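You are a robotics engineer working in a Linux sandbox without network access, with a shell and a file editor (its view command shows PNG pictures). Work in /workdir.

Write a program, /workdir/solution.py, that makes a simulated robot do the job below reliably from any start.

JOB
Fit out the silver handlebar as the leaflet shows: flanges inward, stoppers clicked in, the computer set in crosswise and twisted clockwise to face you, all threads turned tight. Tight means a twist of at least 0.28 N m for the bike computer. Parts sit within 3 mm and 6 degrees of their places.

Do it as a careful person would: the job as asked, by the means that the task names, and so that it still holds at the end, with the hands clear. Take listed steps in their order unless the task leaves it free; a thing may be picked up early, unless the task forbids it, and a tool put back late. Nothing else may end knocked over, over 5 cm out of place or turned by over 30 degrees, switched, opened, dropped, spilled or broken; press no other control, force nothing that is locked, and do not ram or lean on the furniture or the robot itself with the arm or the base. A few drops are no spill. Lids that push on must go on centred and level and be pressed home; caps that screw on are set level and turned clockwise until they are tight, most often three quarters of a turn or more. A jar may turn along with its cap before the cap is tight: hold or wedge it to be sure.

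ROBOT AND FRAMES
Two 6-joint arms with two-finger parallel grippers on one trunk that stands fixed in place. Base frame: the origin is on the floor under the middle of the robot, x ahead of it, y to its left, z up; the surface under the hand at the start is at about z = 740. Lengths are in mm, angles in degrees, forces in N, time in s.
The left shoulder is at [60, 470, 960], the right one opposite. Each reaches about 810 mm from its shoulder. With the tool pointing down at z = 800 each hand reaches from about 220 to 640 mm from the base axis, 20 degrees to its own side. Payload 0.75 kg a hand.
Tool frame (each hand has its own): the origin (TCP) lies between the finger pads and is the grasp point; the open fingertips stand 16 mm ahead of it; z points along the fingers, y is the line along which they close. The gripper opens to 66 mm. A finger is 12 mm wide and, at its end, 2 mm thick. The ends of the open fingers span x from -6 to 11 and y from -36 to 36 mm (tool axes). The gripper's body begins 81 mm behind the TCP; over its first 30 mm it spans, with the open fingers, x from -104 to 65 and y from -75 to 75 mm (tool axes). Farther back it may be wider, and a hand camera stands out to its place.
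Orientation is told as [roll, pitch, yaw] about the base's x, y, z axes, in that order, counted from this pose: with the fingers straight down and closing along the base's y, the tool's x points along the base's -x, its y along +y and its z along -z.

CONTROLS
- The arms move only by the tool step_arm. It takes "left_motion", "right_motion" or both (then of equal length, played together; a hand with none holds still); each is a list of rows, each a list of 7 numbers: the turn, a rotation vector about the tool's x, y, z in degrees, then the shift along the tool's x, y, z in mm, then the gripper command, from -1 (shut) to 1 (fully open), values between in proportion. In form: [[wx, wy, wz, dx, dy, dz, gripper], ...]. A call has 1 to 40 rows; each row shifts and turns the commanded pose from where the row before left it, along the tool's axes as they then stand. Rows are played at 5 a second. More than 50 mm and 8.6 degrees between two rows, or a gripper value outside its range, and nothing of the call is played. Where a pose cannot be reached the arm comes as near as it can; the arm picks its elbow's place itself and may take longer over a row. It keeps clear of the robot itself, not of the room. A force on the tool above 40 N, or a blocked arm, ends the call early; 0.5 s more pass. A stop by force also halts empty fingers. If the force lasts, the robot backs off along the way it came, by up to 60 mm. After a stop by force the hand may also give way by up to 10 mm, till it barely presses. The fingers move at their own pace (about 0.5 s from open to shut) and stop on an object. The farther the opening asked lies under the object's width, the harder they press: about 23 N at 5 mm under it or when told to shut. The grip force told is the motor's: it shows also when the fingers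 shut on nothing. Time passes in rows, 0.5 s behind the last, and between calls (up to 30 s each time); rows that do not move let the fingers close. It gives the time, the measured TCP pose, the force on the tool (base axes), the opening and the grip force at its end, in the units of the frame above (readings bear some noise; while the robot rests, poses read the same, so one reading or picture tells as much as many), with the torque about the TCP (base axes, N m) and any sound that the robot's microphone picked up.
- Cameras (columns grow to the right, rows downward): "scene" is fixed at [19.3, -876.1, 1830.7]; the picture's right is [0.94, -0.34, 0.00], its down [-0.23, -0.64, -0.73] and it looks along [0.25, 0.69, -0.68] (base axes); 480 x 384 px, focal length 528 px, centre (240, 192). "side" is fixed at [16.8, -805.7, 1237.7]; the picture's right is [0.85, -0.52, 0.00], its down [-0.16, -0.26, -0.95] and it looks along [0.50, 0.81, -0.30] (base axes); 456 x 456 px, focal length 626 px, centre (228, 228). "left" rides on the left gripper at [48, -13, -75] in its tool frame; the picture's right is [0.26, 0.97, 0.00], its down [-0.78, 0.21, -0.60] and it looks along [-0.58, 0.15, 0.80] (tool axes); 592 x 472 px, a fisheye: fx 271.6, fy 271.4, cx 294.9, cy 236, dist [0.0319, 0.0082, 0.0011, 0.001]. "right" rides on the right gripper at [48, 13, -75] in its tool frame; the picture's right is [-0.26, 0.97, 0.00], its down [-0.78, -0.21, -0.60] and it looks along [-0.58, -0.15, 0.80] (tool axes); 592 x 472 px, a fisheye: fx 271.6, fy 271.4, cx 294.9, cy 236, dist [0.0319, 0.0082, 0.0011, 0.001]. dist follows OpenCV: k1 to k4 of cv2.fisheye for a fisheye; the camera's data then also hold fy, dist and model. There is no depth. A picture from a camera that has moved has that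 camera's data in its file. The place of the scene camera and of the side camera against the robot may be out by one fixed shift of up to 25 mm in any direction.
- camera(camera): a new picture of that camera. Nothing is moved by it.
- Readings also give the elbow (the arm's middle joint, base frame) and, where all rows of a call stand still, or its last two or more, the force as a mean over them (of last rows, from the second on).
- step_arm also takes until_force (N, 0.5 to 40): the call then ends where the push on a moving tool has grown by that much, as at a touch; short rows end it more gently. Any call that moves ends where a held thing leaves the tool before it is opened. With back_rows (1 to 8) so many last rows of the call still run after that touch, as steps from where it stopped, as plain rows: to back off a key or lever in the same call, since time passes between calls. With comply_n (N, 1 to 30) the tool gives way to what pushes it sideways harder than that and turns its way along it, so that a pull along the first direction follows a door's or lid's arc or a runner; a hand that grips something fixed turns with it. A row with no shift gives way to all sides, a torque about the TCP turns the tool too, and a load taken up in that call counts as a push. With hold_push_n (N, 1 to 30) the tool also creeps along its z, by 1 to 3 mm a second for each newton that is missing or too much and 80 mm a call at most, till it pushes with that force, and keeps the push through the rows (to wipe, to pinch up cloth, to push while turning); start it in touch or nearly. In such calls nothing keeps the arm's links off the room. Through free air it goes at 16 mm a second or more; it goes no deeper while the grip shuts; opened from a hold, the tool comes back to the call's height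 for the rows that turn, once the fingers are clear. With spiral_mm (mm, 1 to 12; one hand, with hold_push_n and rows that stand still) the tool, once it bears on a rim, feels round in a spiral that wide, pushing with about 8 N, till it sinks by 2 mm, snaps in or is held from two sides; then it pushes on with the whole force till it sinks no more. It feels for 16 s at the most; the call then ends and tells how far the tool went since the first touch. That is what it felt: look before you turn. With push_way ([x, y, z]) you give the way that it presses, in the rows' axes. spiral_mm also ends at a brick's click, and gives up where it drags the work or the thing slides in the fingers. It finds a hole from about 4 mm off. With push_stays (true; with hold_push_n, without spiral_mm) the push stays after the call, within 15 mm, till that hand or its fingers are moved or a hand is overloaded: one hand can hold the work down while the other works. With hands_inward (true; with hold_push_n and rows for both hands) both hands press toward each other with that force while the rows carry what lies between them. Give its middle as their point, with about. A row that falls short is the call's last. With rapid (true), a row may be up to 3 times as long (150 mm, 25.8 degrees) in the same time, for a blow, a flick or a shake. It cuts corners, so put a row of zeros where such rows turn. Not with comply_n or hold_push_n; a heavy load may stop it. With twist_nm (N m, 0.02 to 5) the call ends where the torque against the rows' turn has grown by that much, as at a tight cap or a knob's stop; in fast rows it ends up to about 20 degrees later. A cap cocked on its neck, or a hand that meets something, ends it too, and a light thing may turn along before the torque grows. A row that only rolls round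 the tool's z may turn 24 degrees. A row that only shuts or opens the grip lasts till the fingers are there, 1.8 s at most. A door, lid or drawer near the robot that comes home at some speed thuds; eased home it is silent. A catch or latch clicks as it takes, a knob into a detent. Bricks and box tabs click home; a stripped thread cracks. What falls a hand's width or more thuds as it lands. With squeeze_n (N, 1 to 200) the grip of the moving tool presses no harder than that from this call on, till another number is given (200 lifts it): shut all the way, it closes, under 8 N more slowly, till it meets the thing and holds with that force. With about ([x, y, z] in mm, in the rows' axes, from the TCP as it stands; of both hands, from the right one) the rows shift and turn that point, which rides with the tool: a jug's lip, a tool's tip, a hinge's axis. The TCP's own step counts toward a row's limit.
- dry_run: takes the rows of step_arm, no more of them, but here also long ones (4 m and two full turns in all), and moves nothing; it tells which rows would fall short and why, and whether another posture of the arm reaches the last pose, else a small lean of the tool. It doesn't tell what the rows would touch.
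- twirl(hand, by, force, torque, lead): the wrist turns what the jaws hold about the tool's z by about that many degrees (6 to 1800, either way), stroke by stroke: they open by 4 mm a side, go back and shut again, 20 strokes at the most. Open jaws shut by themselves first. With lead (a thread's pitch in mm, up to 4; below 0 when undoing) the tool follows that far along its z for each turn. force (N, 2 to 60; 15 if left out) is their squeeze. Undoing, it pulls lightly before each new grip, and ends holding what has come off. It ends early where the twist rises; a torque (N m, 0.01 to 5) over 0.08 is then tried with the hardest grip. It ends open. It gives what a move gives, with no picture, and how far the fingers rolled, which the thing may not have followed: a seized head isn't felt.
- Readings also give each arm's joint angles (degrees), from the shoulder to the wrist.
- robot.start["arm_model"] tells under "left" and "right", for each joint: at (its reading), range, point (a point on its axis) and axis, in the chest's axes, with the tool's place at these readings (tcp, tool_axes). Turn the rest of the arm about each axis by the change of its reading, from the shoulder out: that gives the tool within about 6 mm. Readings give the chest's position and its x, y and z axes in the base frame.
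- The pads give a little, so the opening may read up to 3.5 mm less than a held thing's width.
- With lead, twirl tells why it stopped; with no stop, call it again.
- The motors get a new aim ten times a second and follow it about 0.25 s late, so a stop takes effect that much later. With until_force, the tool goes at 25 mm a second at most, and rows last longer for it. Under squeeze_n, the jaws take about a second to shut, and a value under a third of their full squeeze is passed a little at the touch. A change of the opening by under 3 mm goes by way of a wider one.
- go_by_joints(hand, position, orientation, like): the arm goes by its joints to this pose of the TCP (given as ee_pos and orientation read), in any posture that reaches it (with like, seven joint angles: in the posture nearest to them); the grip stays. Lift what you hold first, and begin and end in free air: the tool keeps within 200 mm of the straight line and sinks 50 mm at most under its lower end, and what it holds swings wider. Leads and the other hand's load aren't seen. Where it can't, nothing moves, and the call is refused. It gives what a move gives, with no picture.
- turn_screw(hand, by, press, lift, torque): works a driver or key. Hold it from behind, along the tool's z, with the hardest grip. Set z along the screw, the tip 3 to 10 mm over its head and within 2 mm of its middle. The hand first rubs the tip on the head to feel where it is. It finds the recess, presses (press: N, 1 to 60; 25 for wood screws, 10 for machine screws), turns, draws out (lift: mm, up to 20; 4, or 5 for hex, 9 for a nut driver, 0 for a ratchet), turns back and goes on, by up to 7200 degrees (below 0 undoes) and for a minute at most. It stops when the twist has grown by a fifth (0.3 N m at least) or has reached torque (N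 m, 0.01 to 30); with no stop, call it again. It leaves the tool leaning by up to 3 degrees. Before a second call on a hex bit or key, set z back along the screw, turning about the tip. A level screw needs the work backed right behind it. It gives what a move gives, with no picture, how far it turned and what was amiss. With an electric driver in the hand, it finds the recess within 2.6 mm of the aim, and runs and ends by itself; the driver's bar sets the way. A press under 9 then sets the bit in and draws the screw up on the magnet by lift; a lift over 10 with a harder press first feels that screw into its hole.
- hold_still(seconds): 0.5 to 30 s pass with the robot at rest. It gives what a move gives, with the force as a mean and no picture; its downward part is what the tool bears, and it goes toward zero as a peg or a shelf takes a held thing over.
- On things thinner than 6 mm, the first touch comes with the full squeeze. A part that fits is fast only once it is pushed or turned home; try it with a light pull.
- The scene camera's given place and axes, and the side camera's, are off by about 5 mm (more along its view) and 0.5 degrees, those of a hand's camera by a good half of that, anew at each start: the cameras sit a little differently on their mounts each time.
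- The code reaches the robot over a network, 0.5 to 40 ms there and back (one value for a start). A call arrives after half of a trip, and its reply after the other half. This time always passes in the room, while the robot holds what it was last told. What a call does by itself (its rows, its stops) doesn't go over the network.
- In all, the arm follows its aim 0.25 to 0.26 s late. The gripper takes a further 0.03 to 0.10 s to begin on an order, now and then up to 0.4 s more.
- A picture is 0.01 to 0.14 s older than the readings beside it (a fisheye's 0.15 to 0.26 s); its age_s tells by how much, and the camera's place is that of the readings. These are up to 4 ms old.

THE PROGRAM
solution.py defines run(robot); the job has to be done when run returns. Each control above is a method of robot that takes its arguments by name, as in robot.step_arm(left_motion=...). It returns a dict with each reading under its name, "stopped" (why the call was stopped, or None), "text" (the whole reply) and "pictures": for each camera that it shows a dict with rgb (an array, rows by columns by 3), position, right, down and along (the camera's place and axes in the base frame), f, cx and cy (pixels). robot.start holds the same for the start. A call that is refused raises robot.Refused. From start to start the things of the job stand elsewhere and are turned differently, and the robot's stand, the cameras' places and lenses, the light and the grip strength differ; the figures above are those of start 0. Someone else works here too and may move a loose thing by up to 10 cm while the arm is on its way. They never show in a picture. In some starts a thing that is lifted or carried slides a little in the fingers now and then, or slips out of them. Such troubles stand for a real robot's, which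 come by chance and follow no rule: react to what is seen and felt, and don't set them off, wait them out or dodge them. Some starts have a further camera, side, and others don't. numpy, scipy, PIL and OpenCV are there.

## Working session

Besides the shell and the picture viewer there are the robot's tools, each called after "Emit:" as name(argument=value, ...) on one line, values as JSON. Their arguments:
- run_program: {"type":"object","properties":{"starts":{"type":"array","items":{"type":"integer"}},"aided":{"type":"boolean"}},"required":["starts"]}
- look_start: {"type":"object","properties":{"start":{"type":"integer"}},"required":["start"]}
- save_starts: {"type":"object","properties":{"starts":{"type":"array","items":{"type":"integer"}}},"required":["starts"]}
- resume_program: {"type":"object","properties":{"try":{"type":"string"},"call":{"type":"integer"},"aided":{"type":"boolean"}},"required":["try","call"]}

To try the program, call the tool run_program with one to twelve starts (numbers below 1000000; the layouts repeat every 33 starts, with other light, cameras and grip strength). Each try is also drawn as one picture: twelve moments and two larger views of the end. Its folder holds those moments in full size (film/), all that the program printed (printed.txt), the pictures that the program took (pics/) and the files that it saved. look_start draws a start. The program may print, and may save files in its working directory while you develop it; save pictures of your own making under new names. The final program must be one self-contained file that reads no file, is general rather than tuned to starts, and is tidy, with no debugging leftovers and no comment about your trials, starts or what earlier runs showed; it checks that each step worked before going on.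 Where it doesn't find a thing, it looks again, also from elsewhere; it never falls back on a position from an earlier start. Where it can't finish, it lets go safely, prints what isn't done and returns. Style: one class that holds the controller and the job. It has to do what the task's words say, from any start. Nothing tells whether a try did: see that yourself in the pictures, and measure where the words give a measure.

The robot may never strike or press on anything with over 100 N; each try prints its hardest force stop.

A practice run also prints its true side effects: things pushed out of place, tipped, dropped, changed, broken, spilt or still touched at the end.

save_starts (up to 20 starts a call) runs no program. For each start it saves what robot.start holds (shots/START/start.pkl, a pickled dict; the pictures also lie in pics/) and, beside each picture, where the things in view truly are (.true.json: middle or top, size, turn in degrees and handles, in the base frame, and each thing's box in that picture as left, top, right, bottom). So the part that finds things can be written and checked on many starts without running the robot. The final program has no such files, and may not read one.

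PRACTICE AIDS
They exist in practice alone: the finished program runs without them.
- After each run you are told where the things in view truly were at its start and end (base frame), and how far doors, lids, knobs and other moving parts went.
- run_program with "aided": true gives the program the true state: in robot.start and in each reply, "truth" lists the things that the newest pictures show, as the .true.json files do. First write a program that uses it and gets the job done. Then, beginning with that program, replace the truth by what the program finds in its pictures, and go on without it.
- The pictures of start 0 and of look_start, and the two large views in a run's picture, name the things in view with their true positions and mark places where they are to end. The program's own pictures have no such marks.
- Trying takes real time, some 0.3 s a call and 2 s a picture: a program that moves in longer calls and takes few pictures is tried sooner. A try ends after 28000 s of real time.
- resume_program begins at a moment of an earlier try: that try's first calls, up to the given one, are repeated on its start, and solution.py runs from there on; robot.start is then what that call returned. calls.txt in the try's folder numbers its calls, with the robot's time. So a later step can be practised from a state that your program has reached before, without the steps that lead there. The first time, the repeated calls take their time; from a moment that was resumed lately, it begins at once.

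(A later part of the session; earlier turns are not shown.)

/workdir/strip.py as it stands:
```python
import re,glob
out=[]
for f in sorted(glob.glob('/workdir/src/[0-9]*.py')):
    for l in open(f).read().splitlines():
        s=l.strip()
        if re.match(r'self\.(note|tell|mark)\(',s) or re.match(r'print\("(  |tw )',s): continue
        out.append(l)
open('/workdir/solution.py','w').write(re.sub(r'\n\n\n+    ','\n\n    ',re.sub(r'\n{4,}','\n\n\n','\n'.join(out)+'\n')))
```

Emit:
run_program(starts=[330029,330009,330024,1034], aided=true)

```text
start 330029: the program ran to its end; ended at 369 s after 280 calls; force stops 0; side effects: none; picture: runs/074_start330029/film.png
truly, at the start (base frame, mm): lock collar middle [383.0, 309.0, 772.0], turned 177.0 degrees; lock collar middle [377.0, 121.0, 772.0], turned -2.0 degrees; flanged grip middle [380.0, 214.0, 772.0], turned -6.0 degrees; lock collar middle [494.0, -140.0, 772.0], turned 164.0 degrees; lock collar middle [447.0, -322.0, 772.0], turned -15.0 degrees; flanged grip middle [470.0, -231.0, 772.0], turned -19.0 degrees; bar end stopper middle [465.0, 193.0, 753.0], turned -18.0 degrees; bar end stopper middle [298.0, -108.0, 753.0], turned 153.0 degrees; bike computer middle [294.0, 88.0, 750.0], turned 1.0 degrees; left grip rest middle [379.0, 177.0, 756.0], turned -92.0 degrees; right grip rest middle [461.0, -267.0, 756.0], turned -105.0 degrees
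truly, at the end (base frame, mm): lock collar middle [527.0, 266.0, 865.0], turned 6.0 degrees; lock collar middle [378.0, 121.0, 772.0], turned -3.0 degrees; flanged grip middle [521.0, 327.0, 865.0], turned -174.0 degrees; lock collar middle [527.0, -196.0, 865.0], turned -6.0 degrees; lock collar middle [514.0, -318.0, 865.0], turned -6.0 degrees; flanged grip middle [521.0, -257.0, 865.0], turned 174.0 degrees; bar end stopper middle [465.0, 193.0, 753.0], turned -18.0 degrees; bar end stopper middle [514.0, -319.0, 865.0], turned -6.0 degrees; bike computer middle [294.0, 88.0, 750.0], turned 1.0 degrees; left grip rest middle [380.0, 177.0, 756.0], turned -92.0 degrees; finned pad middle [450.0, -511.0, 771.0], turned -90.0 degrees; finned pad middle [450.0, -563.0, 771.0], turned -90.0 degrees; handlebar leaflet middle [719.0, 72.0, 873.0], turned -96.0 degrees; pad board middle [450.0, -535.0, 752.0], turned -90.0 degrees; right grip rest middle [462.0, -267.0, 756.0], turned -105.0 degrees; sprocket spacer middle [500.0, 706.0, 767.0], turned -90.0 degrees
! [True, True, True, True, True, True]

start 330009: the program ran to its end; ended at 406 s after 309 calls; force stops 0; side effects: none; picture: runs/074_start330009/film.png
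truly, at the start (base frame, mm): lock collar middle [421.0, 239.0, 772.0], turned 156.0 degrees; lock collar middle [349.0, 66.0, 772.0], turned -23.0 degrees; flanged grip middle [385.0, 152.0, 772.0], turned -27.0 degrees; lock collar middle [400.0, -158.0, 772.0], turned 179.0 degrees; lock collar middle [400.0, -346.0, 772.0], turned 0.0 degrees; flanged grip middle [400.0, -253.0, 772.0], turned -4.0 degrees; bar end stopper middle [497.0, 60.0, 753.0], turned 2.0 degrees; bar end stopper middle [464.0, -264.0, 753.0], turned -67.0 degrees; bike computer middle [309.0, -197.0, 750.0], turned -154.0 degrees; left grip rest middle [370.0, 118.0, 756.0], turned -113.0 degrees; right grip rest middle [400.0, -290.0, 756.0], turned -90.0 degrees; handlebar leaflet middle [711.0, 7.0, 873.0], turned -100.0 degrees
truly, at the end (base frame, mm): lock collar middle [527.0, 166.0, 865.0], turned 6.0 degrees; lock collar middle [348.0, 66.0, 772.0], turned -23.0 degrees; flanged grip middle [521.0, 227.0, 865.0], turned 6.0 degrees; lock collar middle [527.0, -296.0, 865.0], turned -6.0 degrees; lock collar middle [515.0, -418.0, 865.0], turned -6.0 degrees; flanged grip middle [521.0, -357.0, 865.0], turned -6.0 degrees; bar end stopper middle [497.0, 60.0, 753.0], turned 2.0 degrees; bar end stopper middle [514.0, -419.0, 865.0], turned 174.0 degrees; bike computer middle [309.0, -197.0, 750.0], turned -154.0 degrees; left grip rest middle [370.0, 118.0, 756.0], turned -113.0 degrees; handlebar leaflet middle [711.0, 7.0, 873.0], turned -100.0 degrees; finned pad middle [450.0, -611.0, 771.0], turned -90.0 degrees; finned pad middle [450.0, -663.0, 771.0], turned -90.0 degrees; pad board middle [450.0, -635.0, 752.0], turned -90.0 degrees; right grip rest middle [400.0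, -290.0, 756.0], turned -90.0 degrees; sprocket spacer middle [500.0, 606.0, 767.0], turned -90.0 degrees
! [True, True, True, True, True, True]

start 330024: the program ran to its end; ended at 409 s after 305 calls; force stops 0; side effects: none; picture: runs/074_start330024/film.png
truly, at the start (base frame, mm): lock collar middle [400.0, 299.0, 772.0], turned -168.0 degrees; lock collar middle [444.0, 116.0, 772.0], turned 14.0 degrees; flanged grip middle [422.0, 207.0, 772.0], turned 9.0 degrees; lock collar middle [320.0, -224.0, 772.0], turned -178.0 degrees; lock collar middle [332.0, -412.0, 772.0], turned 4.0 degrees; flanged grip middle [326.0, -319.0, 772.0], turned -1.0 degrees; bar end stopper middle [281.0, 14.0, 753.0], turned 60.0 degrees; bar end stopper middle [445.0, -217.0, 753.0], turned 95.0 degrees; bike computer middle [322.0, -132.0, 750.0], turned 100.0 degrees; right grip rest middle [328.0, -355.0, 756.0], turned -86.0 degrees; handlebar leaflet middle [630.0, -193.0, 873.0], turned -96.0 degrees; left grip rest middle [430.0, 171.0, 756.0], turned -76.0 degrees
truly, at the end (base frame, mm): lock collar middle [477.0, 116.0, 865.0], turned 6.0 degrees; lock collar middle [445.0, 116.0, 772.0], turned -167.0 degrees; flanged grip middle [471.0, 177.0, 865.0], turned 6.0 degrees; lock collar middle [477.0, -346.0, 865.0], turned -6.0 degrees; lock collar middle [464.0, -469.0, 865.0], turned -5.0 degrees; flanged grip middle [471.0, -407.0, 865.0], turned 174.0 degrees; bar end stopper middle [281.0, 14.0, 753.0], turned 60.0 degrees; bar end stopper middle [464.0, -469.0, 865.0], turned -6.0 degrees; bike computer middle [322.0, -132.0, 750.0], turned 100.0 degrees; left grip rest middle [432.0, 171.0, 756.0], turned -77.0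 degrees; right grip rest middle [328.0, -356.0, 756.0], turned -86.0 degrees; finned pad middle [400.0, -661.0, 771.0], turned -90.0 degrees; finned pad middle [400.0, -713.0, 771.0], turned -90.0 degrees; pad board middle [400.0, -685.0, 752.0], turned -90.0 degrees; sprocket spacer middle [450.0, 556.0, 767.0], turned -90.0 degrees; handlebar leaflet middle [630.0, -193.0, 873.0], turned -96.0 degrees
! [True, True, True, True, True, True]

start 1034: the program ran to its end; ended at 373 s after 279 calls; force stops 0; side effects: none; picture: runs/074_start1034/film.png
truly, at the start (base frame, mm): lock collar middle [406.0, 225.0, 772.0], turned 171.0 degrees; lock collar middle [380.0, 39.0, 772.0], turned -8.0 degrees; flanged grip middle [393.0, 131.0, 772.0], turned -12.0 degrees; lock collar middle [440.0, -219.0, 772.0], turned -175.0 degrees; lock collar middle [462.0, -406.0, 772.0], turned 7.0 degrees; flanged grip middle [451.0, -313.0, 772.0], turned 2.0 degrees; bar end stopper middle [464.0, 304.0, 753.0], turned 92.0 degrees; bar end stopper middle [354.0, -349.0, 753.0], turned 9.0 degrees; bike computer middle [367.0, -123.0, 750.0], turned -35.0 degrees; left grip rest middle [388.0, 95.0, 756.0], turned -98.0 degrees; right grip rest middle [456.0, -350.0, 756.0], turned -83.0 degrees
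truly, at the end (base frame, mm): lock collar middle [577.0, 116.0, 865.0], turned 6.0 degrees; lock collar middle [379.0, 40.0, 772.0], turned 173.0 degrees; flanged grip middle [571.0, 178.0, 865.0], turned 6.0 degrees; lock collar middle [577.0, -346.0, 865.0], turned -6.0 degrees; lock collar middle [564.0, -468.0, 865.0], turned -6.0 degrees; flanged grip middle [571.0, -407.0, 865.0], turned 173.0 degrees; bar end stopper middle [464.0, 304.0, 753.0], turned 92.0 degrees; bar end stopper middle [564.0, -469.0, 865.0], turned 174.0 degrees; bike computer middle [367.0, -123.0, 750.0], turned -35.0 degrees; left grip rest middle [387.0, 95.0, 756.0], turned -98.0 degrees; right grip rest middle [455.0, -351.0, 756.0], turned -84.0 degrees; finned pad middle [500.0, -661.0, 771.0], turned -90.0 degrees; finned pad middle [500.0, -713.0, 771.0], turned -90.0 degrees; sprocket spacer middle [550.0, 556.0, 767.0], turned -90.0 degrees; pad board middle [500.0, -685.0, 752.0], turned -90.0 degrees; handlebar leaflet middle [746.0, -201.0, 873.0], turned -81.0 degrees
! [True, True, True, True, True, True]
```

```bash
cd /workdir; ls; ls runs | tail; grep -h "grasp\|hold grip\|entered\|tip \|unjam\|gap" runs/074*/dbg.txt | head -120
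```

```text
__pycache__
build.sh
cal_006_start0.pkl
cal_006_start13.pkl
cal_006_start24.pkl
cal_006_start3.pkl
cal_006_start41.pkl
cal_006_start55.pkl
ed.py
final_v1.py
final_v2.py
final_v3.py
fit0.py
fit_005_start1.pkl
fit_005_start7.pkl
geo0.py
job.py
kin0.py
lib0.py
lint.py
mock.py
mont.py
mounts.pkl
o1.txt
o2.txt
p1.py
p2.py
p3.py
p4.py
p5.py
pics
pts_0.pkl
pts_13.pkl
pts_24.pkl
pts_3.pkl
pts_41.pkl
pts_55.pkl
runs
sfm.py
sfm_005_start1.pkl
sfm_005_start7.pkl
shots
sm.sh
solution.py
src
src_bak1
src_bak2
src_bak3
src_bak4
src_bak5
src_bak6
src_bak7
src_bak8
src_bak9
start0
strip.py
survey.py
survey.txt
t1.py
t10.py
t11.py
t12.py
t13.py
t14.py
t15.py
t16.py
t17.py
t18.py
t19.py
t2.py
t20.py
t21.py
t22.py
t23.py
t24.py
t25.py
t26.py
t27.py
t28.py
t29.py
t3.py
t30.py
t31.py
t32.py
t33.py
t34.py
t35.py
t36.py
t37.py
t38.py
t39.py
t4.py
t40.py
t41.py
t42.py
t43.py
t44.py
t45.py
t46.py
t47.py
t48.py
t49.py
t5.py
t50.py
t51.py
t52.py
t53.py
t54.py
t55.py
t56.py
t57.py
t58.py
t59.py
t6.py
t60.py
t7.py
t8.py
t9.py
trace.py
util.py
view
073_start330003
073_start330007
073_start330009
073_start330011
073_start330019
073_start330030
074_start1034
074_start330009
074_start330024
074_start330029
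   entered [ 0.68  1.41 16.49]
   tip [ 0.67  1.33 16.14] [1.65 0.79] 0.91 False
  gap 7.2 0.8323881 False
  gap 1.2 0.84619904 False
  grasp [-7.28  0.   -3.33] [ 1. -0.  0.]
  hold grip 0.94 [-0.4   0.39 -0.09] 0
   entered [0.36 2.26 8.9 ]
   tip [0.19 0.06 9.9 ] [ 0.41 -1.77] 0.94 False
  unjam #114 [ 1.37 11.17  0.34  0.48 -0.25  0.8 ] F [0.7, -3.5, -4.8] w 30.1
  unjam #118 [ 0.67  7.45  0.34  0.29 -0.22  0.2 ] F [-4.0, -5.6, -3.4] w 30.2
  gap 0.9 0.96811616 False
   entered [0.46 0.77 7.1 ]
   tip [0.26 0.05 6.56] [0.33 0.67] 0.94 False
  gap 2.8 0.8977279 False
  gap 1.7 0.90248936 False
   entered [ 0.26  1.29 12.36]
   tip [ 0.26  1.29 12.36] [0.58 0.52] 1.00 False
  gap 4.8 0.7987131 False
  gap 0.2 0.76119405 True
   entered [-0.46  1.11  9.97]
   tip [-0.32  0.7   9.61] [-0.42 -0.37] 1.00 False
  gap 7.0 0.9614956 False
  gap 0.9 0.8737636 False
  grasp [-6.23  0.   -3.28] [ 1. -0.  0.]
  hold grip 0.92 [ 0.22  0.42 -1.63] 1
   entered [ 0.03 -0.56  6.98]
   tip [-0.32  0.6   7.06] [-0.45  0.86] 0.91 False
  gap 1.7 0.9406427 False
   entered [ 0.29  0.7  10.5 ]
   tip [ 0.25  1.03 10.26] [0.19 1.53] 0.89 False
  gap 5.6 0.6511471 False
  gap 1.5 0.79655194 False
  grasp [-6.85  0.   -3.17] [ 1. -0.  0.]
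  hold grip 0.94 [ 0.07  0.19 -0.35] 0
   entered [0.48 0.94 9.15]
   tip [ 0.39 -0.65  9.2 ] [-0.06 -1.7 ] 0.92 False
  unjam #120 [ 1.08 12.09  0.18  0.67 -0.39  0.49] F [-0.6, -3.2, -2.7] w 29.7
  gap 0.9 0.9499037 False
   entered [ 0.47 -0.55  7.95]
   tip [ 0.32 -0.02  8.43] [0.05 0.23] 1.00 False
  gap 1.3 0.86658615 False
  gap 1.4 0.86206895 False
   entered [ 0.5   0.11 10.95]
   tip [ 0.5   0.11 10.95] [0.61 0.41] 1.00 False
  gap 4.0 0.79384667 False
  gap -0.0 0.8939394 True
   entered [-0.49  0.02 12.46]
   tip [-0.5  -0.33 12.23] [-0.58  0.71] 1.00 False
  gap 7.3 0.9702123 False
  gap 1.4 0.8575915 False
  grasp [-6.68  0.   -2.82] [ 1. -0.  0.]
  hold grip 0.94 [-0.06  0.31 -0.18] 0
   entered [-0.24 -1.72  7.48]
   tip [-0.36 -1.01  7.58] [-0.44  0.48] 0.95 False
  unjam #283 [ 0.42 -1.41  1.04  0.37  0.09 -0.79] F [-5.6, 8.0, 1.3] w 29.4
  unjam #285 [ 0.26 -5.53  0.96 -0.13 -0.2  -0.51] F [-3.3, 4.4, -3.1] w 29.1
  unjam #289 [  0.16 -10.51   0.46  -0.73  -0.4   -1.23] F [-3.1, 4.6, -1.5] w 28.5
  gap 3.3 0.9445025 False
  gap 1.3 0.95077443 False
   entered [ 0.29  0.99 12.99]
   tip [ 0.28  0.24 11.59] [1.78 0.22] 0.92 False
  unjam #72 [ 1.37 11.41 -0.01  0.52 -0.08  1.24] F [2.9, -1.1, -2.2] w 29.3
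  unjam #75 [ 0.99 10.2   0.08  0.74 -0.43  1.1 ] F [3.2, 0.2, -2.5] w 29.3
  unjam #77 [0.73 9.45 0.18 0.72 0.03 0.91] F [2.5, -0.9, -2.2] w 29.3
  gap 4.4 0.7373464 False
  gap 1.4 0.8449606 False
  grasp [-6.55  0.   -3.82] [ 1. -0.  0.]
  hold grip 0.93 [-0.06 -0.33 -0.39] 0
   entered [ 0.23 -0.42 -0.58]
  hold grip 0.92 [-0.03  0.02 -0.58] 3
   entered [0.34 3.26 7.9 ]
   tip [ 0.32 -0.97  8.2 ] [-0.31 -3.61] 0.92 False
  unjam #136 [ 1.11  6.74  0.04  0.48 -0.15 -0.  ] F [1.2, -3.4, -4.7] w 29.1
  gap 0.6 0.958375 False
   entered [-0.11  0.72  7.18]
   tip [-0.    0.4   6.84] [ 0.22 -1.19] 0.95 False
  gap 3.4 0.9814958 False
  gap 1.9 0.8999879 False
   entered [0.72 0.88 9.37]
   tip [0.72 0.88 9.37] [0.27 0.32] 1.00 False
  gap 6.1 0.83243644 False
  gap -0.1 0.9230769 True
   entered [-0.5   1.42  7.64]
   tip [-0.32  0.6   7.16] [-0.38  0.24] 1.00 False
  gap 5.0 0.9718828 False
  gap 0.7 0.8885026 False
  grasp [-10.22   5.9   -3.54] [ 1. -0.  0.]
  hold grip 0.94 [-0.15  0.54 -0.06] 1
   entered [-0.34 -0.46  9.05]
   tip [-0.38  0.64  9.11] [-0.25  0.91] 0.93 False
  gap 0.1 0.91415495 False
   entered [ 0.32  0.52 10.47]
   tip [ 0.26  0.29 10.41] [0.45 0.49] 0.93 False
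  gap 4.9 0.92195016 False
  gap 1.0 0.845653 False
  grasp [-11.64   5.18  -4.54] [ 1. -0.  0.]
  hold grip 0.95 [-1.54  0.13 -0.73] 0
   entered [ 0.23 -1.19  7.67]
   tip [ 0.1  -0.21  7.81] [-0.14  0.77] 0.88 False
  gap 1.0 0.93702865 False
   entered [0.22 1.21 7.68]
   tip [-0.11  0.13  7.52] [-0.1  -0.06] 0.98 False
  gap 2.2 0.98571426 False
  gap 1.4 0.88135594 False
   entered [ 0.61 -0.05  6.74]
   tip [ 0.61 -0.05  6.74] [0.44 0.  ] 1.00 False
  gap 6.3 0.8223759 False
  gap -0.0 0.77272725 True
   entered [-0.29  0.63 15.3 ]
   tip [-0.32  0.58 15.09] [-0.76 -0.02] 0.97 False
  gap 3.5 0.62555325 False
  gap 0.5 0.8768746 False
  grasp [-7.02  0.   -3.29] [ 1. -0.  0.]
  hold grip 0.94 [-0.25  0.88 -2.63] 0
   entered [-0.48 -0.24 10.89]
   tip [-0.57 -0.22 10.94] [0.19 0.11] 0.95 False
  unjam #270 [ 0.58 -7.92  0.47 -0.26 -0.43 -0.6 ] F [2.7, 2.8, -5.3] w 29.1
  gap 0.4 0.9564009 False
```

```bash
cd /workdir; python3 strip.py && python3 lint.py; cp solution.py final_v4.py; cp -r src src_bak10; md5sum solution.py; wc solution.py; diff final_v3.py final_v4.py; sed -n 1,520p solution.py
```

```text
unused top ['run']
classes ['HandlebarJob']
unused members ['__init__']
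undefined members set()
plan_relay unused {'in_hand', '_'}
swivel unused {'in_hand'}
no doc ['unit', 'inverse', 'apply', 'shifted', 'run', '__init__']
long []
['print(f"Trouble: {trouble}.")', 'print(f"Fitted {steps.pop(0)[0]}.")', 'print(f"Giving up: {trouble}.")', 'print(f"Not done: {\', \'.join(step[0] for steps in chains for step in steps)}.")']
blank runs [] 1917
f02dd9a22d76e3fac1f8d68d380ed2fe  solution.py
  1917  13396 104959 solution.py
1086c1086
<             ways = [(along, pitch, depth, ((along - 30) / 28) ** 2 + (pitch / 25) ** 2 + (depth - 3) / 4)
---
>             ways = [(along, pitch, depth, (along / 16) ** 2 + (pitch / 25) ** 2 + (depth - 3) / 4)
"""Fits out the handlebar: collar, grip, collar and stopper on each side, then the computer.

The arms are calibrated from their own cameras' overlapping pictures, things are measured by laying their outlines
on these pictures, and each step is checked by sight, sound or torque. Poses are 4 x 4 matrices, in mm.
"""
from contextlib import suppress

import cv2
import numpy as np
from scipy.ndimage import gaussian_filter, gaussian_filter1d, label, maximum_filter, maximum_filter1d, minimum_filter1d
from scipy.sparse.csgraph import dijkstra
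from scipy.spatial.transform import Rotation
from scipy.special import softmax

HANDS = ("right", "left")
SIDE = {"right": -1.0, "left": 1.0}
EX, EY, EZ = np.eye(3)
DEG = np.pi / 180
TABLE = 740.0
ATTEMPTS = 5

# Openings of the fingers: all the way, and enough to pass round a part on the bar.
OPEN = 66.0
RELEASE = 43.0

# Poses of the left hand, which the right one mirrors: position, yaw and lean.
SURVEY = [((330, 300, 1040), 0, 0), ((400, 170, 990), 0, -15), ((420, 200, 1000), 60, 0), ((430, 400, 950), 90, 0),
          ((430, 420, 930), 90, 30), ((330, 380, 900), 30, 10), ((330, 200, 940), 0, 25), ((320, 230, 930), -60, 0),
          ((380, 250, 980), -100, -15), ((280, 160, 960), 0, -10)]
OUTSKIRTS = [((450, 380, 990), 0, 30), ((470, 500, 980), 10, 30), ((430, 540, 1000), 45, 15)]
PARKED = ((300, 490, 1040), 0, 0)

# A repeated survey is shifted by these, to see the table from elsewhere.
SHIFTS = ((0, 0, 0), (-25, -30, 30), (-10, 35, 50))

# How far from an outline its edges are sought, round by round, for a close guess and for a rough one.
CLOSE = (4, 2.5, 1.5, 1, 0.7)
ROUGH = (8, 6) + CLOSE


def unit(v):
    v = np.asarray(v, float)
    return v / (np.linalg.norm(v, axis=-1, keepdims=True) + 1e-12)


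def turn(v):
    """Rotation matrices of rotation vectors."""
    return Rotation.from_rotvec(np.array(v, float)).as_matrix()


def turn_of(R):
    """Rotation vectors of rotation matrices."""
    return Rotation.from_matrix(np.array(R, float)).as_rotvec()


def about(axis, angle):
    """Rotation matrices about the coordinate axis 0, 1 or 2."""
    angle = np.asarray(angle, float)
    R = np.zeros(angle.shape + (3, 3))
    i, j = (axis + 1) % 3, (axis + 2) % 3
    R[..., axis, axis] = 1
    R[..., i, i] = R[..., j, j] = np.cos(angle)
    R[..., j, i] = np.sin(angle)
    R[..., i, j] = -np.sin(angle)
    return R


def frame(R=np.eye(3), p=(0, 0, 0)):
    """Poses made of rotations and positions."""
    R, p = np.asarray(R, float), np.asarray(p, float)
    T = np.zeros(np.broadcast_shapes(R.shape[:-2], p.shape[:-1]) + (4, 4))
    T[..., :3, :3], T[..., :3, 3], T[..., 3, 3] = R, p, 1
    return T


def axis_frame(p, z, y):
    """The frame at p with this z axis and its y axis as near as can be to y."""
    z = unit(z)
    x = unit(np.cross(y, z))
    return frame(np.stack([x, np.cross(z, x), z], -1), p)


def inverse(T):
    return np.linalg.inv(T)


def apply(T, points):
    return np.asarray(points, float) @ T[:3, :3].T + T[:3, 3]


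def shifted(T, by):
    return frame(p=by) @ T


def nudged(T, x):
    """T shifted by x[:3] and turned about its own origin by x[3:], both in the outer axes."""
    return frame(turn(x[3:6]) @ T[:3, :3], T[:3, 3] + x[:3])


def difference(A, B):
    """The nudge that takes B to A."""
    return np.r_[A[:3, 3] - B[:3, 3], turn_of(A[:3, :3] @ B[:3, :3].T)]


def downward(p, yaw=0.0, lean=0.0):
    """A tool pose: fingers down, leant away from the camera's side, then turned about the vertical."""
    return frame(about(2, yaw * DEG) @ about(1, np.pi - lean * DEG), p)


def mirrored(hand, position, yaw, lean):
    """A downward pose that is given for the left hand, as this hand takes it."""
    return downward(np.multiply(position, (1, SIDE[hand], 1)), -SIDE[hand] * yaw, lean)


def drawn_back(T, distance):
    """The tool pose that lies so far back from T along the fingers."""
    return T @ frame(p=-distance * EZ)


def drawn_up(T, distance):
    """The tool poses that lie so far from T, midway between straight up and back along the fingers."""
    return shifted(T, distance * unit(EZ - T[..., :3, 2]))


def holding(part, along=0.0, roll=0.0, pitch=0.0, depth=3.0):
    """The tool pose whose pads lie across the part's z axis, with the camera on the side that this axis points to."""
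    across = np.array([[0, -1, 0], [0, 0, -1], [1, 0, 0]])
    return part @ frame(about(2, roll * DEG) @ across @ about(1, pitch * DEG), along * EZ) @ frame(p=(-3.5, 0, -depth))


def flush(pitch, depth):
    """Where along a collar or a stopper's head the pads lie when no finger stands out ahead of it."""
    sin, cos = np.sin(pitch * DEG), np.cos(pitch * DEG)
    return 4.3 - max(6 * cos + (15 - depth) * sin, (11.5 - 0.24 * depth) * cos - 8 * sin)


def clasping(flip, lean, along, roll=0.0, depth=6.0):
    """The tool pose, in the computer's frame, whose pads lie on its long sides."""
    return frame(about(0, roll * DEG), (along, 0, -depth)) @ downward((0, 0, 0), flip, lean) @ frame(p=(-3.5, 0, -6))


def to_pixels(lens, points):
    """Pixels of points that are given in the frame of a fisheye camera."""
    r = np.hypot(points[..., 0], points[..., 1]) + 1e-9
    angle = np.arctan2(r, points[..., 2])
    scale = angle * np.polyval(np.r_[lens["dist"][::-1], 1], angle ** 2) / r
    return np.stack([lens["cx"] + lens["f"] * scale * points[..., 0],
                     lens["cy"] + lens["fy"] * scale * points[..., 1]], -1)


def to_rays(lens, pixels):
    """Directions, in the frame of a fisheye camera, in which these pixels look."""
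    x, y = (pixels[..., 0] - lens["cx"]) / lens["f"], (pixels[..., 1] - lens["cy"]) / lens["fy"]
    r = angle = np.hypot(x, y) + 1e-9
    for _ in range(6):
        angle = r / np.polyval(np.r_[lens["dist"][::-1], 1], angle ** 2)
    return np.stack([np.sin(angle) * x / r, np.sin(angle) * y / r, np.cos(angle)], -1)


def sample(image, pixels):
    """The image's values at these pixels, interpolated."""
    flat = pixels.reshape(-1, pixels.shape[-2], 2).astype(np.float32)
    values = cv2.remap(image, flat, None, cv2.INTER_LINEAR, borderMode=cv2.BORDER_REPLICATE)
    return values.reshape(pixels.shape[:-1] + image.shape[2:])


# A solid is a stack of tubes (from, to, inner radius, outer radius) along its own z; a core widens it to a rounded box.
# From afar it shows as a patch (colour, radius). Its postures are (tilt of z, turn from the patch's long axis, height).
COLLAR = {"name": "collar", "across": 30, "colour": "blue", "patch": ("blue", 5),
          "tubes": [(-4.35, 4.35, 11.8, 14.65), (-4.0, 4.0, 11.4, 14.95)],
          "postures": [(90, 90, 32), (180, 0, 4.5), (180, 0, 18)]
          + [(90, yaw, height) for yaw in (90, 55, 125, 20, 160) for height in (30, 15)]}
GRIP = {"name": "grip", "across": 30, "colour": "orange", "patch": ("orange", 16),
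        "tubes": [(-56.8, 53.6, 11.4, 15.3), (53.6, 56.8, 11.4, 18.7)],
        "postures": [(90, yaw, height) for height in (32, 17) for yaw in (0, 180)]}
STOPPER = {"name": "stopper", "across": 30, "colour": "dark", "patch": ("dark", 7),
           "tubes": [(-4.9, -3.0, 0.0, 13.2), (-3.0, 3.0, 0.0, 14.7), (3.0, 19.5, 0.0, 8.5), (19.5, 22.1, 0.0, 6.8)],
           "postures": [(180, 0, 22), (180, 0, 31)] + [(112, yaw, 14) for yaw in range(0, 360, 45)]}
COMPUTER = {"name": "computer", "across": 46, "patch": ("display", 12),
            "tubes": [(-20.0, 0.0, 0.0, 7.0)], "core": (28.0, 16.0),
            "marks": [{"colour": colour, "tubes": [(-0.1, 0.0, 0.0, 0.3)], "core": core, "middle": (x, 0, 0)}
                      for colour, core, x in (("green", (25.6, 17.6), 2.9), ("orange", (1.7, 8.2), -29.0))],
            "postures": [(0, yaw + flip, 20) for yaw in (0, 25, -25, 60, -60, 90) for flip in (0, 180)]}
MOUNT = {"name": "mount", "colour": "blue", "patch": ("blue", 12),
         "tubes": [(-3.6, -1.8, 12.6, 18.8), (-5.0, -0.4, 14.0, 17.35)], "postures": [(0, 0, 140)]}
BUTTED_COLLAR = dict(COLLAR, tubes=[(-4.35, 4.35, 14.3, 14.8)], shaft=14.2)
STOPPER_HEAD = dict(STOPPER, tubes=STOPPER["tubes"][:2])
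BAR_END = {"name": "bar", "colour": "metal", "tubes": [(0.0, 125.0, 0.0, 11.1)], "open": 125.0}

# The parts, and how many there are of each.
STOCK = ((GRIP, 2), (COLLAR, 4), (STOPPER, 2), (COMPUTER, 1))

# What goes on each end of the bar, in order, and how far in from the end it is seated.
SEATS = (("inner collar", COLLAR, 128.7), ("grip", GRIP, 67.5), ("outer collar", COLLAR, 6.2),
         ("stopper", STOPPER, -4.4))

# Stages of starting a part on the bar: its tilt, its front's place (aside, up, in), the push in and the push down.
HOOKING = ((10, 0, 2.5, -5, 0, 0), (10, 0, 2.5, 0, 0, 0), (10, 0, 2.5, 0.3, 2, 0), (10, 0, 0, 2, 2.5, 2),
           (5, 0, 0, 4, 2.5, 1.2), (0, 0, 0, 6, 2.5, 0))
PLUGGING = ((0, 0, 0, -5, 0, 0), (0, 0, 0, 0, 0, 0), (0, 0, 0, 2, 2.5, 0), (0, 1.7, 1.7, 2, 3, 0),
            (0, -1.7, 1.7, 2, 3, 0), (0, -1.7, -1.7, 2, 3, 0), (0, 1.7, -1.7, 2, 3, 0), (0, 0, 0, 4, 3.5, 0))

# When the computer is set in: how high its top stands over the mount's, its yaw, and how far from that yaw it may
# come to lie, since its stop is a quarter turn on from there.
SET_IN = 16.1
CROSSWISE = 90.0
ASKEW = 5.0

# From this yaw down the mount holds the computer, so that a pinch cannot lift it out.
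CAUGHT = 70.0

# Half a turn of the computer about the middle of its display.
END_FOR_END = frame(about(2, np.pi), (5.8, 0, 0))

# The finger as convex pieces: x, distance outward from the pad, z.
FINGER = [[(x, y, 15) for x in (-2, 9.5) for y in (0, 2)]
          + [(x, y, z) for x, z in ((-17, -58), (24, -46)) for y in (2, 23)],
          [(x, y, z) for x, z in ((22, -45), (30, -50), (31, -58), (22, -70), (-11, -70), (-17, -58))
           for y in (2.3, 24)]]

# Points on the edges of the shut fingers, the middle of their leading edge first.
SHUT_FINGERS = np.array([(x, y * (2 + 0.29 * up), 15 - up) for up in range(30)
                         for x in (-2 - 0.2 * up, 9.5 + 0.24 * up) for y in (0, -1, 1)])


def better(*fits):
    """Of these fits (pose, share of the outline that is met), the best."""
    return max(fits, key=lambda fit: fit[1])


def pierces(solid, eye, points):
    """Whether the lines from the eye through these points meet the solid (all in the solid's frame)."""
    rays = points - eye
    along = np.where(np.abs(rays[:, 2]) < 1e-6, 1e-6, rays[:, 2])
    nearest = -(rays[:, :2] @ eye[:2]) / (rays[:, :2] ** 2).sum(1)
    met = np.zeros(len(rays), bool)
    for start, end, inner, outer in solid["tubes"]:
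        t = np.sort([(start - eye[2]) / along, (end - eye[2]) / along], axis=0)
        t = np.vstack([t, np.clip(nearest, t[0], t[1])])
        off = np.abs(eye[:2] + t[..., None] * rays[:, :2]) - solid.get("core", 0)
        radius = np.linalg.norm(np.maximum(off, 0), axis=-1)
        met |= (radius.min(0) < outer) & (radius.max(0) >= inner)
    return met


def outline(solid, eye):
    """Points on the solid's silhouette as seen from the eye, and the outward direction at each."""
    core, middle = np.r_[solid.get("core", (0, 0)), 0], solid.get("middle", 0)
    eye = eye - middle
    angle = (np.arange(48) + 0.5) * np.pi / 24
    radial = np.c_[np.cos(angle), np.sin(angle), np.zeros(48)]
    points, tangents = [], []
    for start, end, inner, outer in solid["tubes"]:
        for z in {start, end} - {solid.get("open")}:
            for radius in (radius for radius in (inner, outer) if radius > 1):
                points.append(radius * radial + z * EZ)
                tangents.append(np.cross(EZ, radial))
            for k in (0, 1) if core.any() else ():
                for side in (-1, 1):
                    edge = np.arange(1.2 - core[k], core[k] - 1, 1.5)[:, None] * np.eye(3)[k]
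                    points.append(edge + side * (core[1 - k] + outer) * np.eye(3)[1 - k] + z * EZ)
                    tangents.append(np.tile(np.eye(3)[k], (len(edge), 1)))
        if not core.any() and np.hypot(*eye[:2]) > outer:
            z = np.arange(start + 1, end - 0.5, 2.0)[:, None] * EZ
            for side in (-1, 1):
                limb = np.arctan2(eye[1], eye[0]) + side * np.arccos(outer / np.hypot(*eye[:2]))
                points.append(z + outer * np.array([np.cos(limb), np.sin(limb), 0]))
                tangents.append(np.tile(EZ, (len(z), 1)))
    points = np.vstack(points)
    normals = unit(np.cross(points - eye, np.vstack(tangents)))
    side = pierces(solid, eye, points - 0.25 * normals) * 1 - pierces(solid, eye, points + 0.25 * normals)
    if "shaft" in solid:
        rays = (points - eye)[:, :2]
        nearest = -(rays @ eye[:2]) / (rays ** 2).sum(1)
        side *= (nearest > 1) | (np.linalg.norm(eye[:2] + nearest[:, None] * rays, axis=1) > solid["shaft"])
    return points[side != 0] + middle, (normals * side[:, None])[side != 0]


def block(T, half, radius=0.0):
    """An obstacle: a box around T whose outline in T's x and y is widened by the radius."""
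    return np.r_[inverse(T)[:3].ravel(), half, radius]


def rod(a, b, radius):
    """A round obstacle from a to b."""
    a, b = np.asarray(a, float), np.asarray(b, float)
    return block(axis_frame((a + b) / 2, b - a, (0.3, 0.5, 0.8)), (0, 0, np.linalg.norm(b - a) / 2), radius)


def blocks_of(solid, T):
    """The obstacles that a solid at T makes."""
    return [block(T @ frame(p=(start + end) / 2 * EZ), (*solid.get("core", (0, 0)), (end - start) / 2), outer)
            for start, end, _, outer in solid["tubes"]]


def from_corner(a, b):
    """The signed distance from the corner in which a and b are both below zero."""
    return np.sqrt(np.maximum(a, 0) ** 2 + np.maximum(b, 0) ** 2) + np.minimum(np.maximum(a, b), 0)


def distances(blocks, points):
    """From each point to the nearest obstacle; below zero inside it."""
    blocks = np.asarray(blocks, np.float32)
    flat = points.reshape(-1, 3).astype(np.float32)
    gaps = []
    for some in np.array_split(flat, len(flat) // 400 + 1):
        x, y, z = (np.abs(blocks[:, 4 * k:4 * k + 3] @ some.T + blocks[:, 4 * k + 3, None]) - blocks[:, 12 + k, None]
                   for k in range(3))
        gaps.append(from_corner(from_corner(x, y) - blocks[:, 15, None], z).min(0))
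    return np.concatenate(gaps).reshape(points.shape[:-1])


def balls_of(solid, T):
    """Balls (x, y, z, radius) that stand in for a carried solid."""
    x, y = solid.get("core", (0, 0))
    ring = np.unique([(i * x, j * y) for i in (-1, 0, 1) for j in (-1, 1)], axis=0)
    balls = []
    for start, end, _, outer in solid["tubes"]:
        radius = min(outer, max((end - start) / 2, 4))
        spokes = about(2, np.arange(8) * np.pi / 4)[:, :2, 0] * (outer - radius) if outer > radius + 1 else [(0, 0)]
        middle = (start + end) / 2
        for z in np.linspace(min(start + radius, middle), max(end - radius, middle), int((end - start) / 14) + 1):
            balls += [(*(apply(T, (*(c + s), z))), radius) for c in ring for s in spokes]
    return np.array(balls)


# The table, and the robot's own platform.
ROOM = [block(frame(p=(500, 0, TABLE - 100)), (1000, 2000, 100)), block(frame(p=(-300, 0, TABLE)), (482, 2000, 103))]

# The hand as balls (x, y, z, radius) in the tool frame; a finger's y counts outward from its pad.
FINGER_BALLS = np.array([(x, y, z, r) for xs, y, z, r in (
    ((-0.5, 8), 1.2, 13.5, 1.5), ((-1, 8.5), 2.3, 8.5, 2.5), ((-1.5, 9), 3.3, 3, 3.4), ((-2, 10), 5, -4, 4.6),
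    ((-2, 11), 7.5, -13, 6.5), ((-2, 12), 11, -27, 9), ((-5, 18), 13, -47, 12), ((-3, 14), 15, -64, 13)) for x in xs])
HAND_BALLS = np.array([(x, y, -86, 12) for x in (-26, 10) for y in (-44, -22, 0, 22, 44)]
                      + [(x, y, z, 7) for x in (-31, -8, 15) for y in (-69, -58, 58, 69) for z in (-82, -90)]
                      + [(50, y, -80, 16) for y in (-13, 13)]
                      + [(40, 0, -105, 24), (0, 0, -115, 33), (0, 0, -148, 34), (0, 0, -195, 40)]
                      + [(x, y, -115, 21) for x in (-92, -65, -38) for y in (-15, 15)])


def bar_end(side):
    """An end of the bar in the stand's frame: z points inward along it, y up."""
    return axis_frame((-104, side * 358, -16.3), (np.sin(6 * DEG), -side * np.cos(6 * DEG), 0), EZ)


def stand_blocks(S):
    """The stand with the bar and its levers; S lies in the middle of the computer mount's top."""
    rods = [((-135, 0, -140), (-135, 0, 12), 21), ((-135, 0, -15), (-58, 0, -15), 19),
            ((-80, -23, -15), (-80, 23, -15), 23), ((-80, -38, -15), (-80, -24, -15), 21),
            ((-62, -31, -11), (-28, -28, -11), 7), ((-32, -29, -11), (-10, -8, -11), 7),
            ((0, 0, -14), (0, 0, 0), 18), ((-80, -75, -15), (-80, 75, -15), 16)]
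    left = [((-80, 70, -15), (-80, 125, -15), 14), ((-80, 120, -15), (-105, 358, -15), 11.5),
            ((-89, 208, -15), (-91, 225, -15), 16), ((-88, 216, -17), (-50, 216, -27), 11),
            ((-55, 163, -25), (-52, 228, -27), 13), ((-48, 220, -30), (-43, 306, -47), 7)]
    for side in (-1, 1):
        rods += [(np.multiply(a, (1, side, 1)), np.multiply(b, (1, side, 1)), radius) for a, b, radius in left]
    foot = block(S @ frame(p=(-135, 0, -140)), (52, 62, 8))
    return [rod(apply(S, a), apply(S, b), radius) for a, b, radius in rods] + [foot]


def rest_blocks(G):
    """The rest that bears a grip at G (z toward the flange, y up): board, two rails and a cup."""
    return [block(G @ frame(p=(0, -26, -37)), (30, 6, 150)),
            rod(apply(G, (0, -20, -171)), apply(G, (0, 1, -171)), 14),
            *(block(G @ frame(p=(x, -16, -9)), (1.5, 4.5, 118)) for x in (-10, 10))]


class HandlebarJob:
    """The controller of both arms, and the job.

    A part is a dict: its solid and its pose, and while they apply its pose in the hand and the seat it is put on.
    A view is a dict too: a hand camera's picture with the state of the arm, and what was worked out from it.
    """

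    # The soft joints: the aim's lead that friction takes, N mm per radian, and the give under three weights.
    FRICTION = np.array([0.24, 0.14, 0.19, 0.1, 0.08, 0.25]) * DEG
    STIFFNESS = np.array([80, 150, 150, 70, 85, 11]) * 1000.0
    WEIGHT_GIVE = np.array([[0, 1.6, 0, 0, 0, 0], [0, 0.55, 2.0, 0, 0, 0], [0, 1.4, 0, 9.0, 4.7, 60]]) * DEG / 1000

    # How far out the joints' zeros, a camera's place on its hand and the pose of a single view are likely to be.
    ZERO_SPREAD = np.array([1, 0.6, 0.6, 2.5, 2.5, 2.5]) * DEG
    EYE_SPREAD = np.r_[4, 4, 5, np.full(3, 0.3 * DEG)]
    VIEW_SPREAD = np.r_[np.full(3, 0.4), np.full(3, 0.06 * DEG)]

    def __init__(self, robot):
        self.robot = robot
        self.troubles = (RuntimeError, ValueError, IndexError, cv2.error, robot.Refused)
        self.reply, self.clicked, self.upset = robot.start, False, False
        self.shoulder, self.limits, self.q, self.aim = {}, {}, {}, {}
        self.offset, self.eye, self.lens, self.cast = {}, {}, {}, {}
        self.opening = dict.fromkeys(HANDS, OPEN)
        self.stand, self.sockets, self.ends, self.stand_blocks = None, {}, {}, ROOM
        self.fixed, self.fixtures, self.rests = ROOM, ROOM, []
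        self.parts, self.held = [], dict.fromkeys(HANDS)
        self.chance = np.random.default_rng(0)
        for hand in HANDS:
            self.learn_arm(hand)

    # ------------------------------------------------------------------ kinematics

    def learn_arm(self, hand):
        """Takes the arm's measures and limits, and its camera's place, lens and colour cast, from the start."""
        start = self.robot.start
        model = start["arm_model"][hand]
        point = np.array(model["point"])
        self.shoulder[hand] = point[1] + start["chest position"]
        self.links = np.linalg.norm([point[3] - point[1], point[5] - point[3], model["tcp"] - point[5]], axis=1)
        self.offset[hand] = np.zeros(6)
        self.q[hand] = self.joints(hand, self.reading(hand))
        self.anchor(hand)
        used = [0, 1, 3, 4, 5, 6]
        zero = (self.q[hand] - np.array(model["at"])[used] * DEG) * [0, 1, 1, 0, 0, 0]
        self.limits[hand] = (np.array(model["range"])[used] * DEG).T + zero
        picture = start["pictures"][hand]
        self.lens[hand] = {k: np.array(picture[k], float) for k in ("f", "fy", "cx", "cy", "dist")}
        camera = axis_frame(picture["position"], picture["along"], picture["down"])
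        self.eye[hand] = inverse(self.reading(hand)) @ camera
        colours, tints = self.tints(self.view(hand, picture))
        self.cast[hand] = np.median(tints[(colours[:, 1] > 30) & (colours.max(1) < 250)], axis=0)

    def reading(self, hand):
        """The tool's pose as the motors tell it."""
        R = Rotation.from_euler("xyz", self.reply[hand + "_orientation"], degrees=True).as_matrix()
        return frame(R @ about(1, np.pi), self.reply[hand + "_ee_pos"])

    def chain(self, hand, q):
        """Elbow, wrist, tool pose and joint axes for one or many sets of joint angles."""
        q = np.asarray(q, float)
        waist = about(2, q[..., 0])
        upper = waist @ about(1, q[..., 1])
        fore = upper @ about(1, q[..., 2])
        rolled = fore @ about(2, q[..., 3])
        R = rolled @ about(1, q[..., 4]) @ about(2, q[..., 5])
        elbow = self.shoulder[hand] + self.links[0] * upper[..., 2]
        wrist = elbow + self.links[1] * fore[..., 2]
        axes = np.stack([waist[..., 2], waist[..., 1], waist[..., 1], fore[..., 2], rolled[..., 1], R[..., 2]], -2)
        return elbow, wrist, frame(R, wrist + self.links[2] * R[..., 2]), axes

    def pose(self, hand, q):
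        """The tool's pose for one or many sets of joint angles."""
        return self.chain(hand, q)[2]

    def jacobian(self, hand, q):
        """How the tool shifts and turns with each joint."""
        elbow, wrist, T, axes = self.chain(hand, q)
        pivots = np.array([self.shoulder[hand]] * 2 + [elbow] + [wrist] * 3)
        return np.vstack([np.cross(axes, T[:3, 3] - pivots).T, axes.T])

    def joints(self, hand, T):
        """Joint angles for one or many tool poses; out of reach, the elbow's angle is zero."""
        a, b, c = self.links
        w = T[..., :3, 3] - c * T[..., :3, 2] - self.shoulder[hand]
        reach = np.linalg.norm(w, axis=-1)
        waist = np.arctan2(w[..., 1], w[..., 0])
        bend = np.arccos(np.clip((reach ** 2 - a * a - b * b) / (2 * a * b), -1, 1))
        lift = np.arccos(w[..., 2] / reach) - np.arctan2(b * np.sin(bend), a + b * np.cos(bend))
        R = np.swapaxes(about(2, waist) @ about(1, lift + bend), -1, -2) @ T[..., :3, :3]
        return np.stack([waist, lift, bend, np.arctan2(R[..., 1, 2], R[..., 0, 2]),
                         np.arccos(np.clip(R[..., 2, 2], -1, 1)), np.arctan2(R[..., 2, 1], -R[..., 2, 0])], -1)

    def true_q(self, hand):
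        """The joints' angles, cleared of their zero errors."""
        return self.q[hand] + self.offset[hand]

    def tool(self, hand):
        """Where the tool truly is, by the calibrated model."""
        return self.pose(hand, self.true_q(hand))

    def carried(self, hand):
        """The held part's pose."""
        return self.tool(hand) @ self.held[hand]["in_hand"]

    # ------------------------------------------------------------------ motion

    def take(self, reply):
        """Keeps the readings of a reply, and listens for a stopper that snaps in or pops out."""
        self.reply = reply
        for hand in HANDS:
            self.q[hand] = self.joints(hand, self.reading(hand))
        for line in reply["text"].splitlines():
            if "heard" in line and ("snap" in line or "pop" in line):
                self.clicked = line.rfind("snap") > line.rfind("pop")

    def check_loads(self):
        """Raises if a held part has left the fingers."""
        for hand, part in self.held.items():
            if part is not None and self.reply[hand + "_width"] < part["solid"]["across"] / 2:
                part["pose"], self.held[hand] = self.carried(hand) if "seat" in part else None, None
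                self.fingers(hand, part["solid"]["across"] + 14)
                raise RuntimeError(f"the {part['solid']['name']} slipped out of the {hand} hand")

    def play(self, aims):
        """Commands each hand through its list of motor angles, a row for each; tells why it stopped."""
        count = max(len(path) for path in aims.values())
        for first in range(0, count, 40):
            motion = {}
            for hand, path in aims.items():
                rows, before = [], self.pose(hand, self.aim[hand])
                for k in range(first, min(first + 40, count)):
                    self.aim[hand] = np.array(path[min(k, len(path) - 1)], float)
                    after = self.pose(hand, self.aim[hand])
                    step = inverse(before) @ after
                    row = np.r_[turn_of(step[:3, :3]) / DEG, step[:3, 3], 2 * self.opening[hand] / OPEN - 1]
                    rows.append([round(float(v), 5) for v in row])
                    before = after
                motion[hand + "_motion"] = rows
            self.take(self.robot.step_arm(**motion))
            for hand in aims if self.reply["stopped"] else ():
                self.anchor(hand)
            self.check_loads()
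            if self.reply["stopped"]:
                break
        return self.reply["stopped"]

    def spaced(self, hand, waypoints, step=35.0, turn_step=8.0):
        """A path through waypoints in joint space, in rows of at most these mm and degrees."""
        path = []
        for a, b in zip(waypoints[:-1], waypoints[1:]):
            T = self.pose(hand, np.linspace(a, b, 9))
            mm = np.linalg.norm(np.diff(T[:, :3, 3], axis=0), axis=1).max()
```

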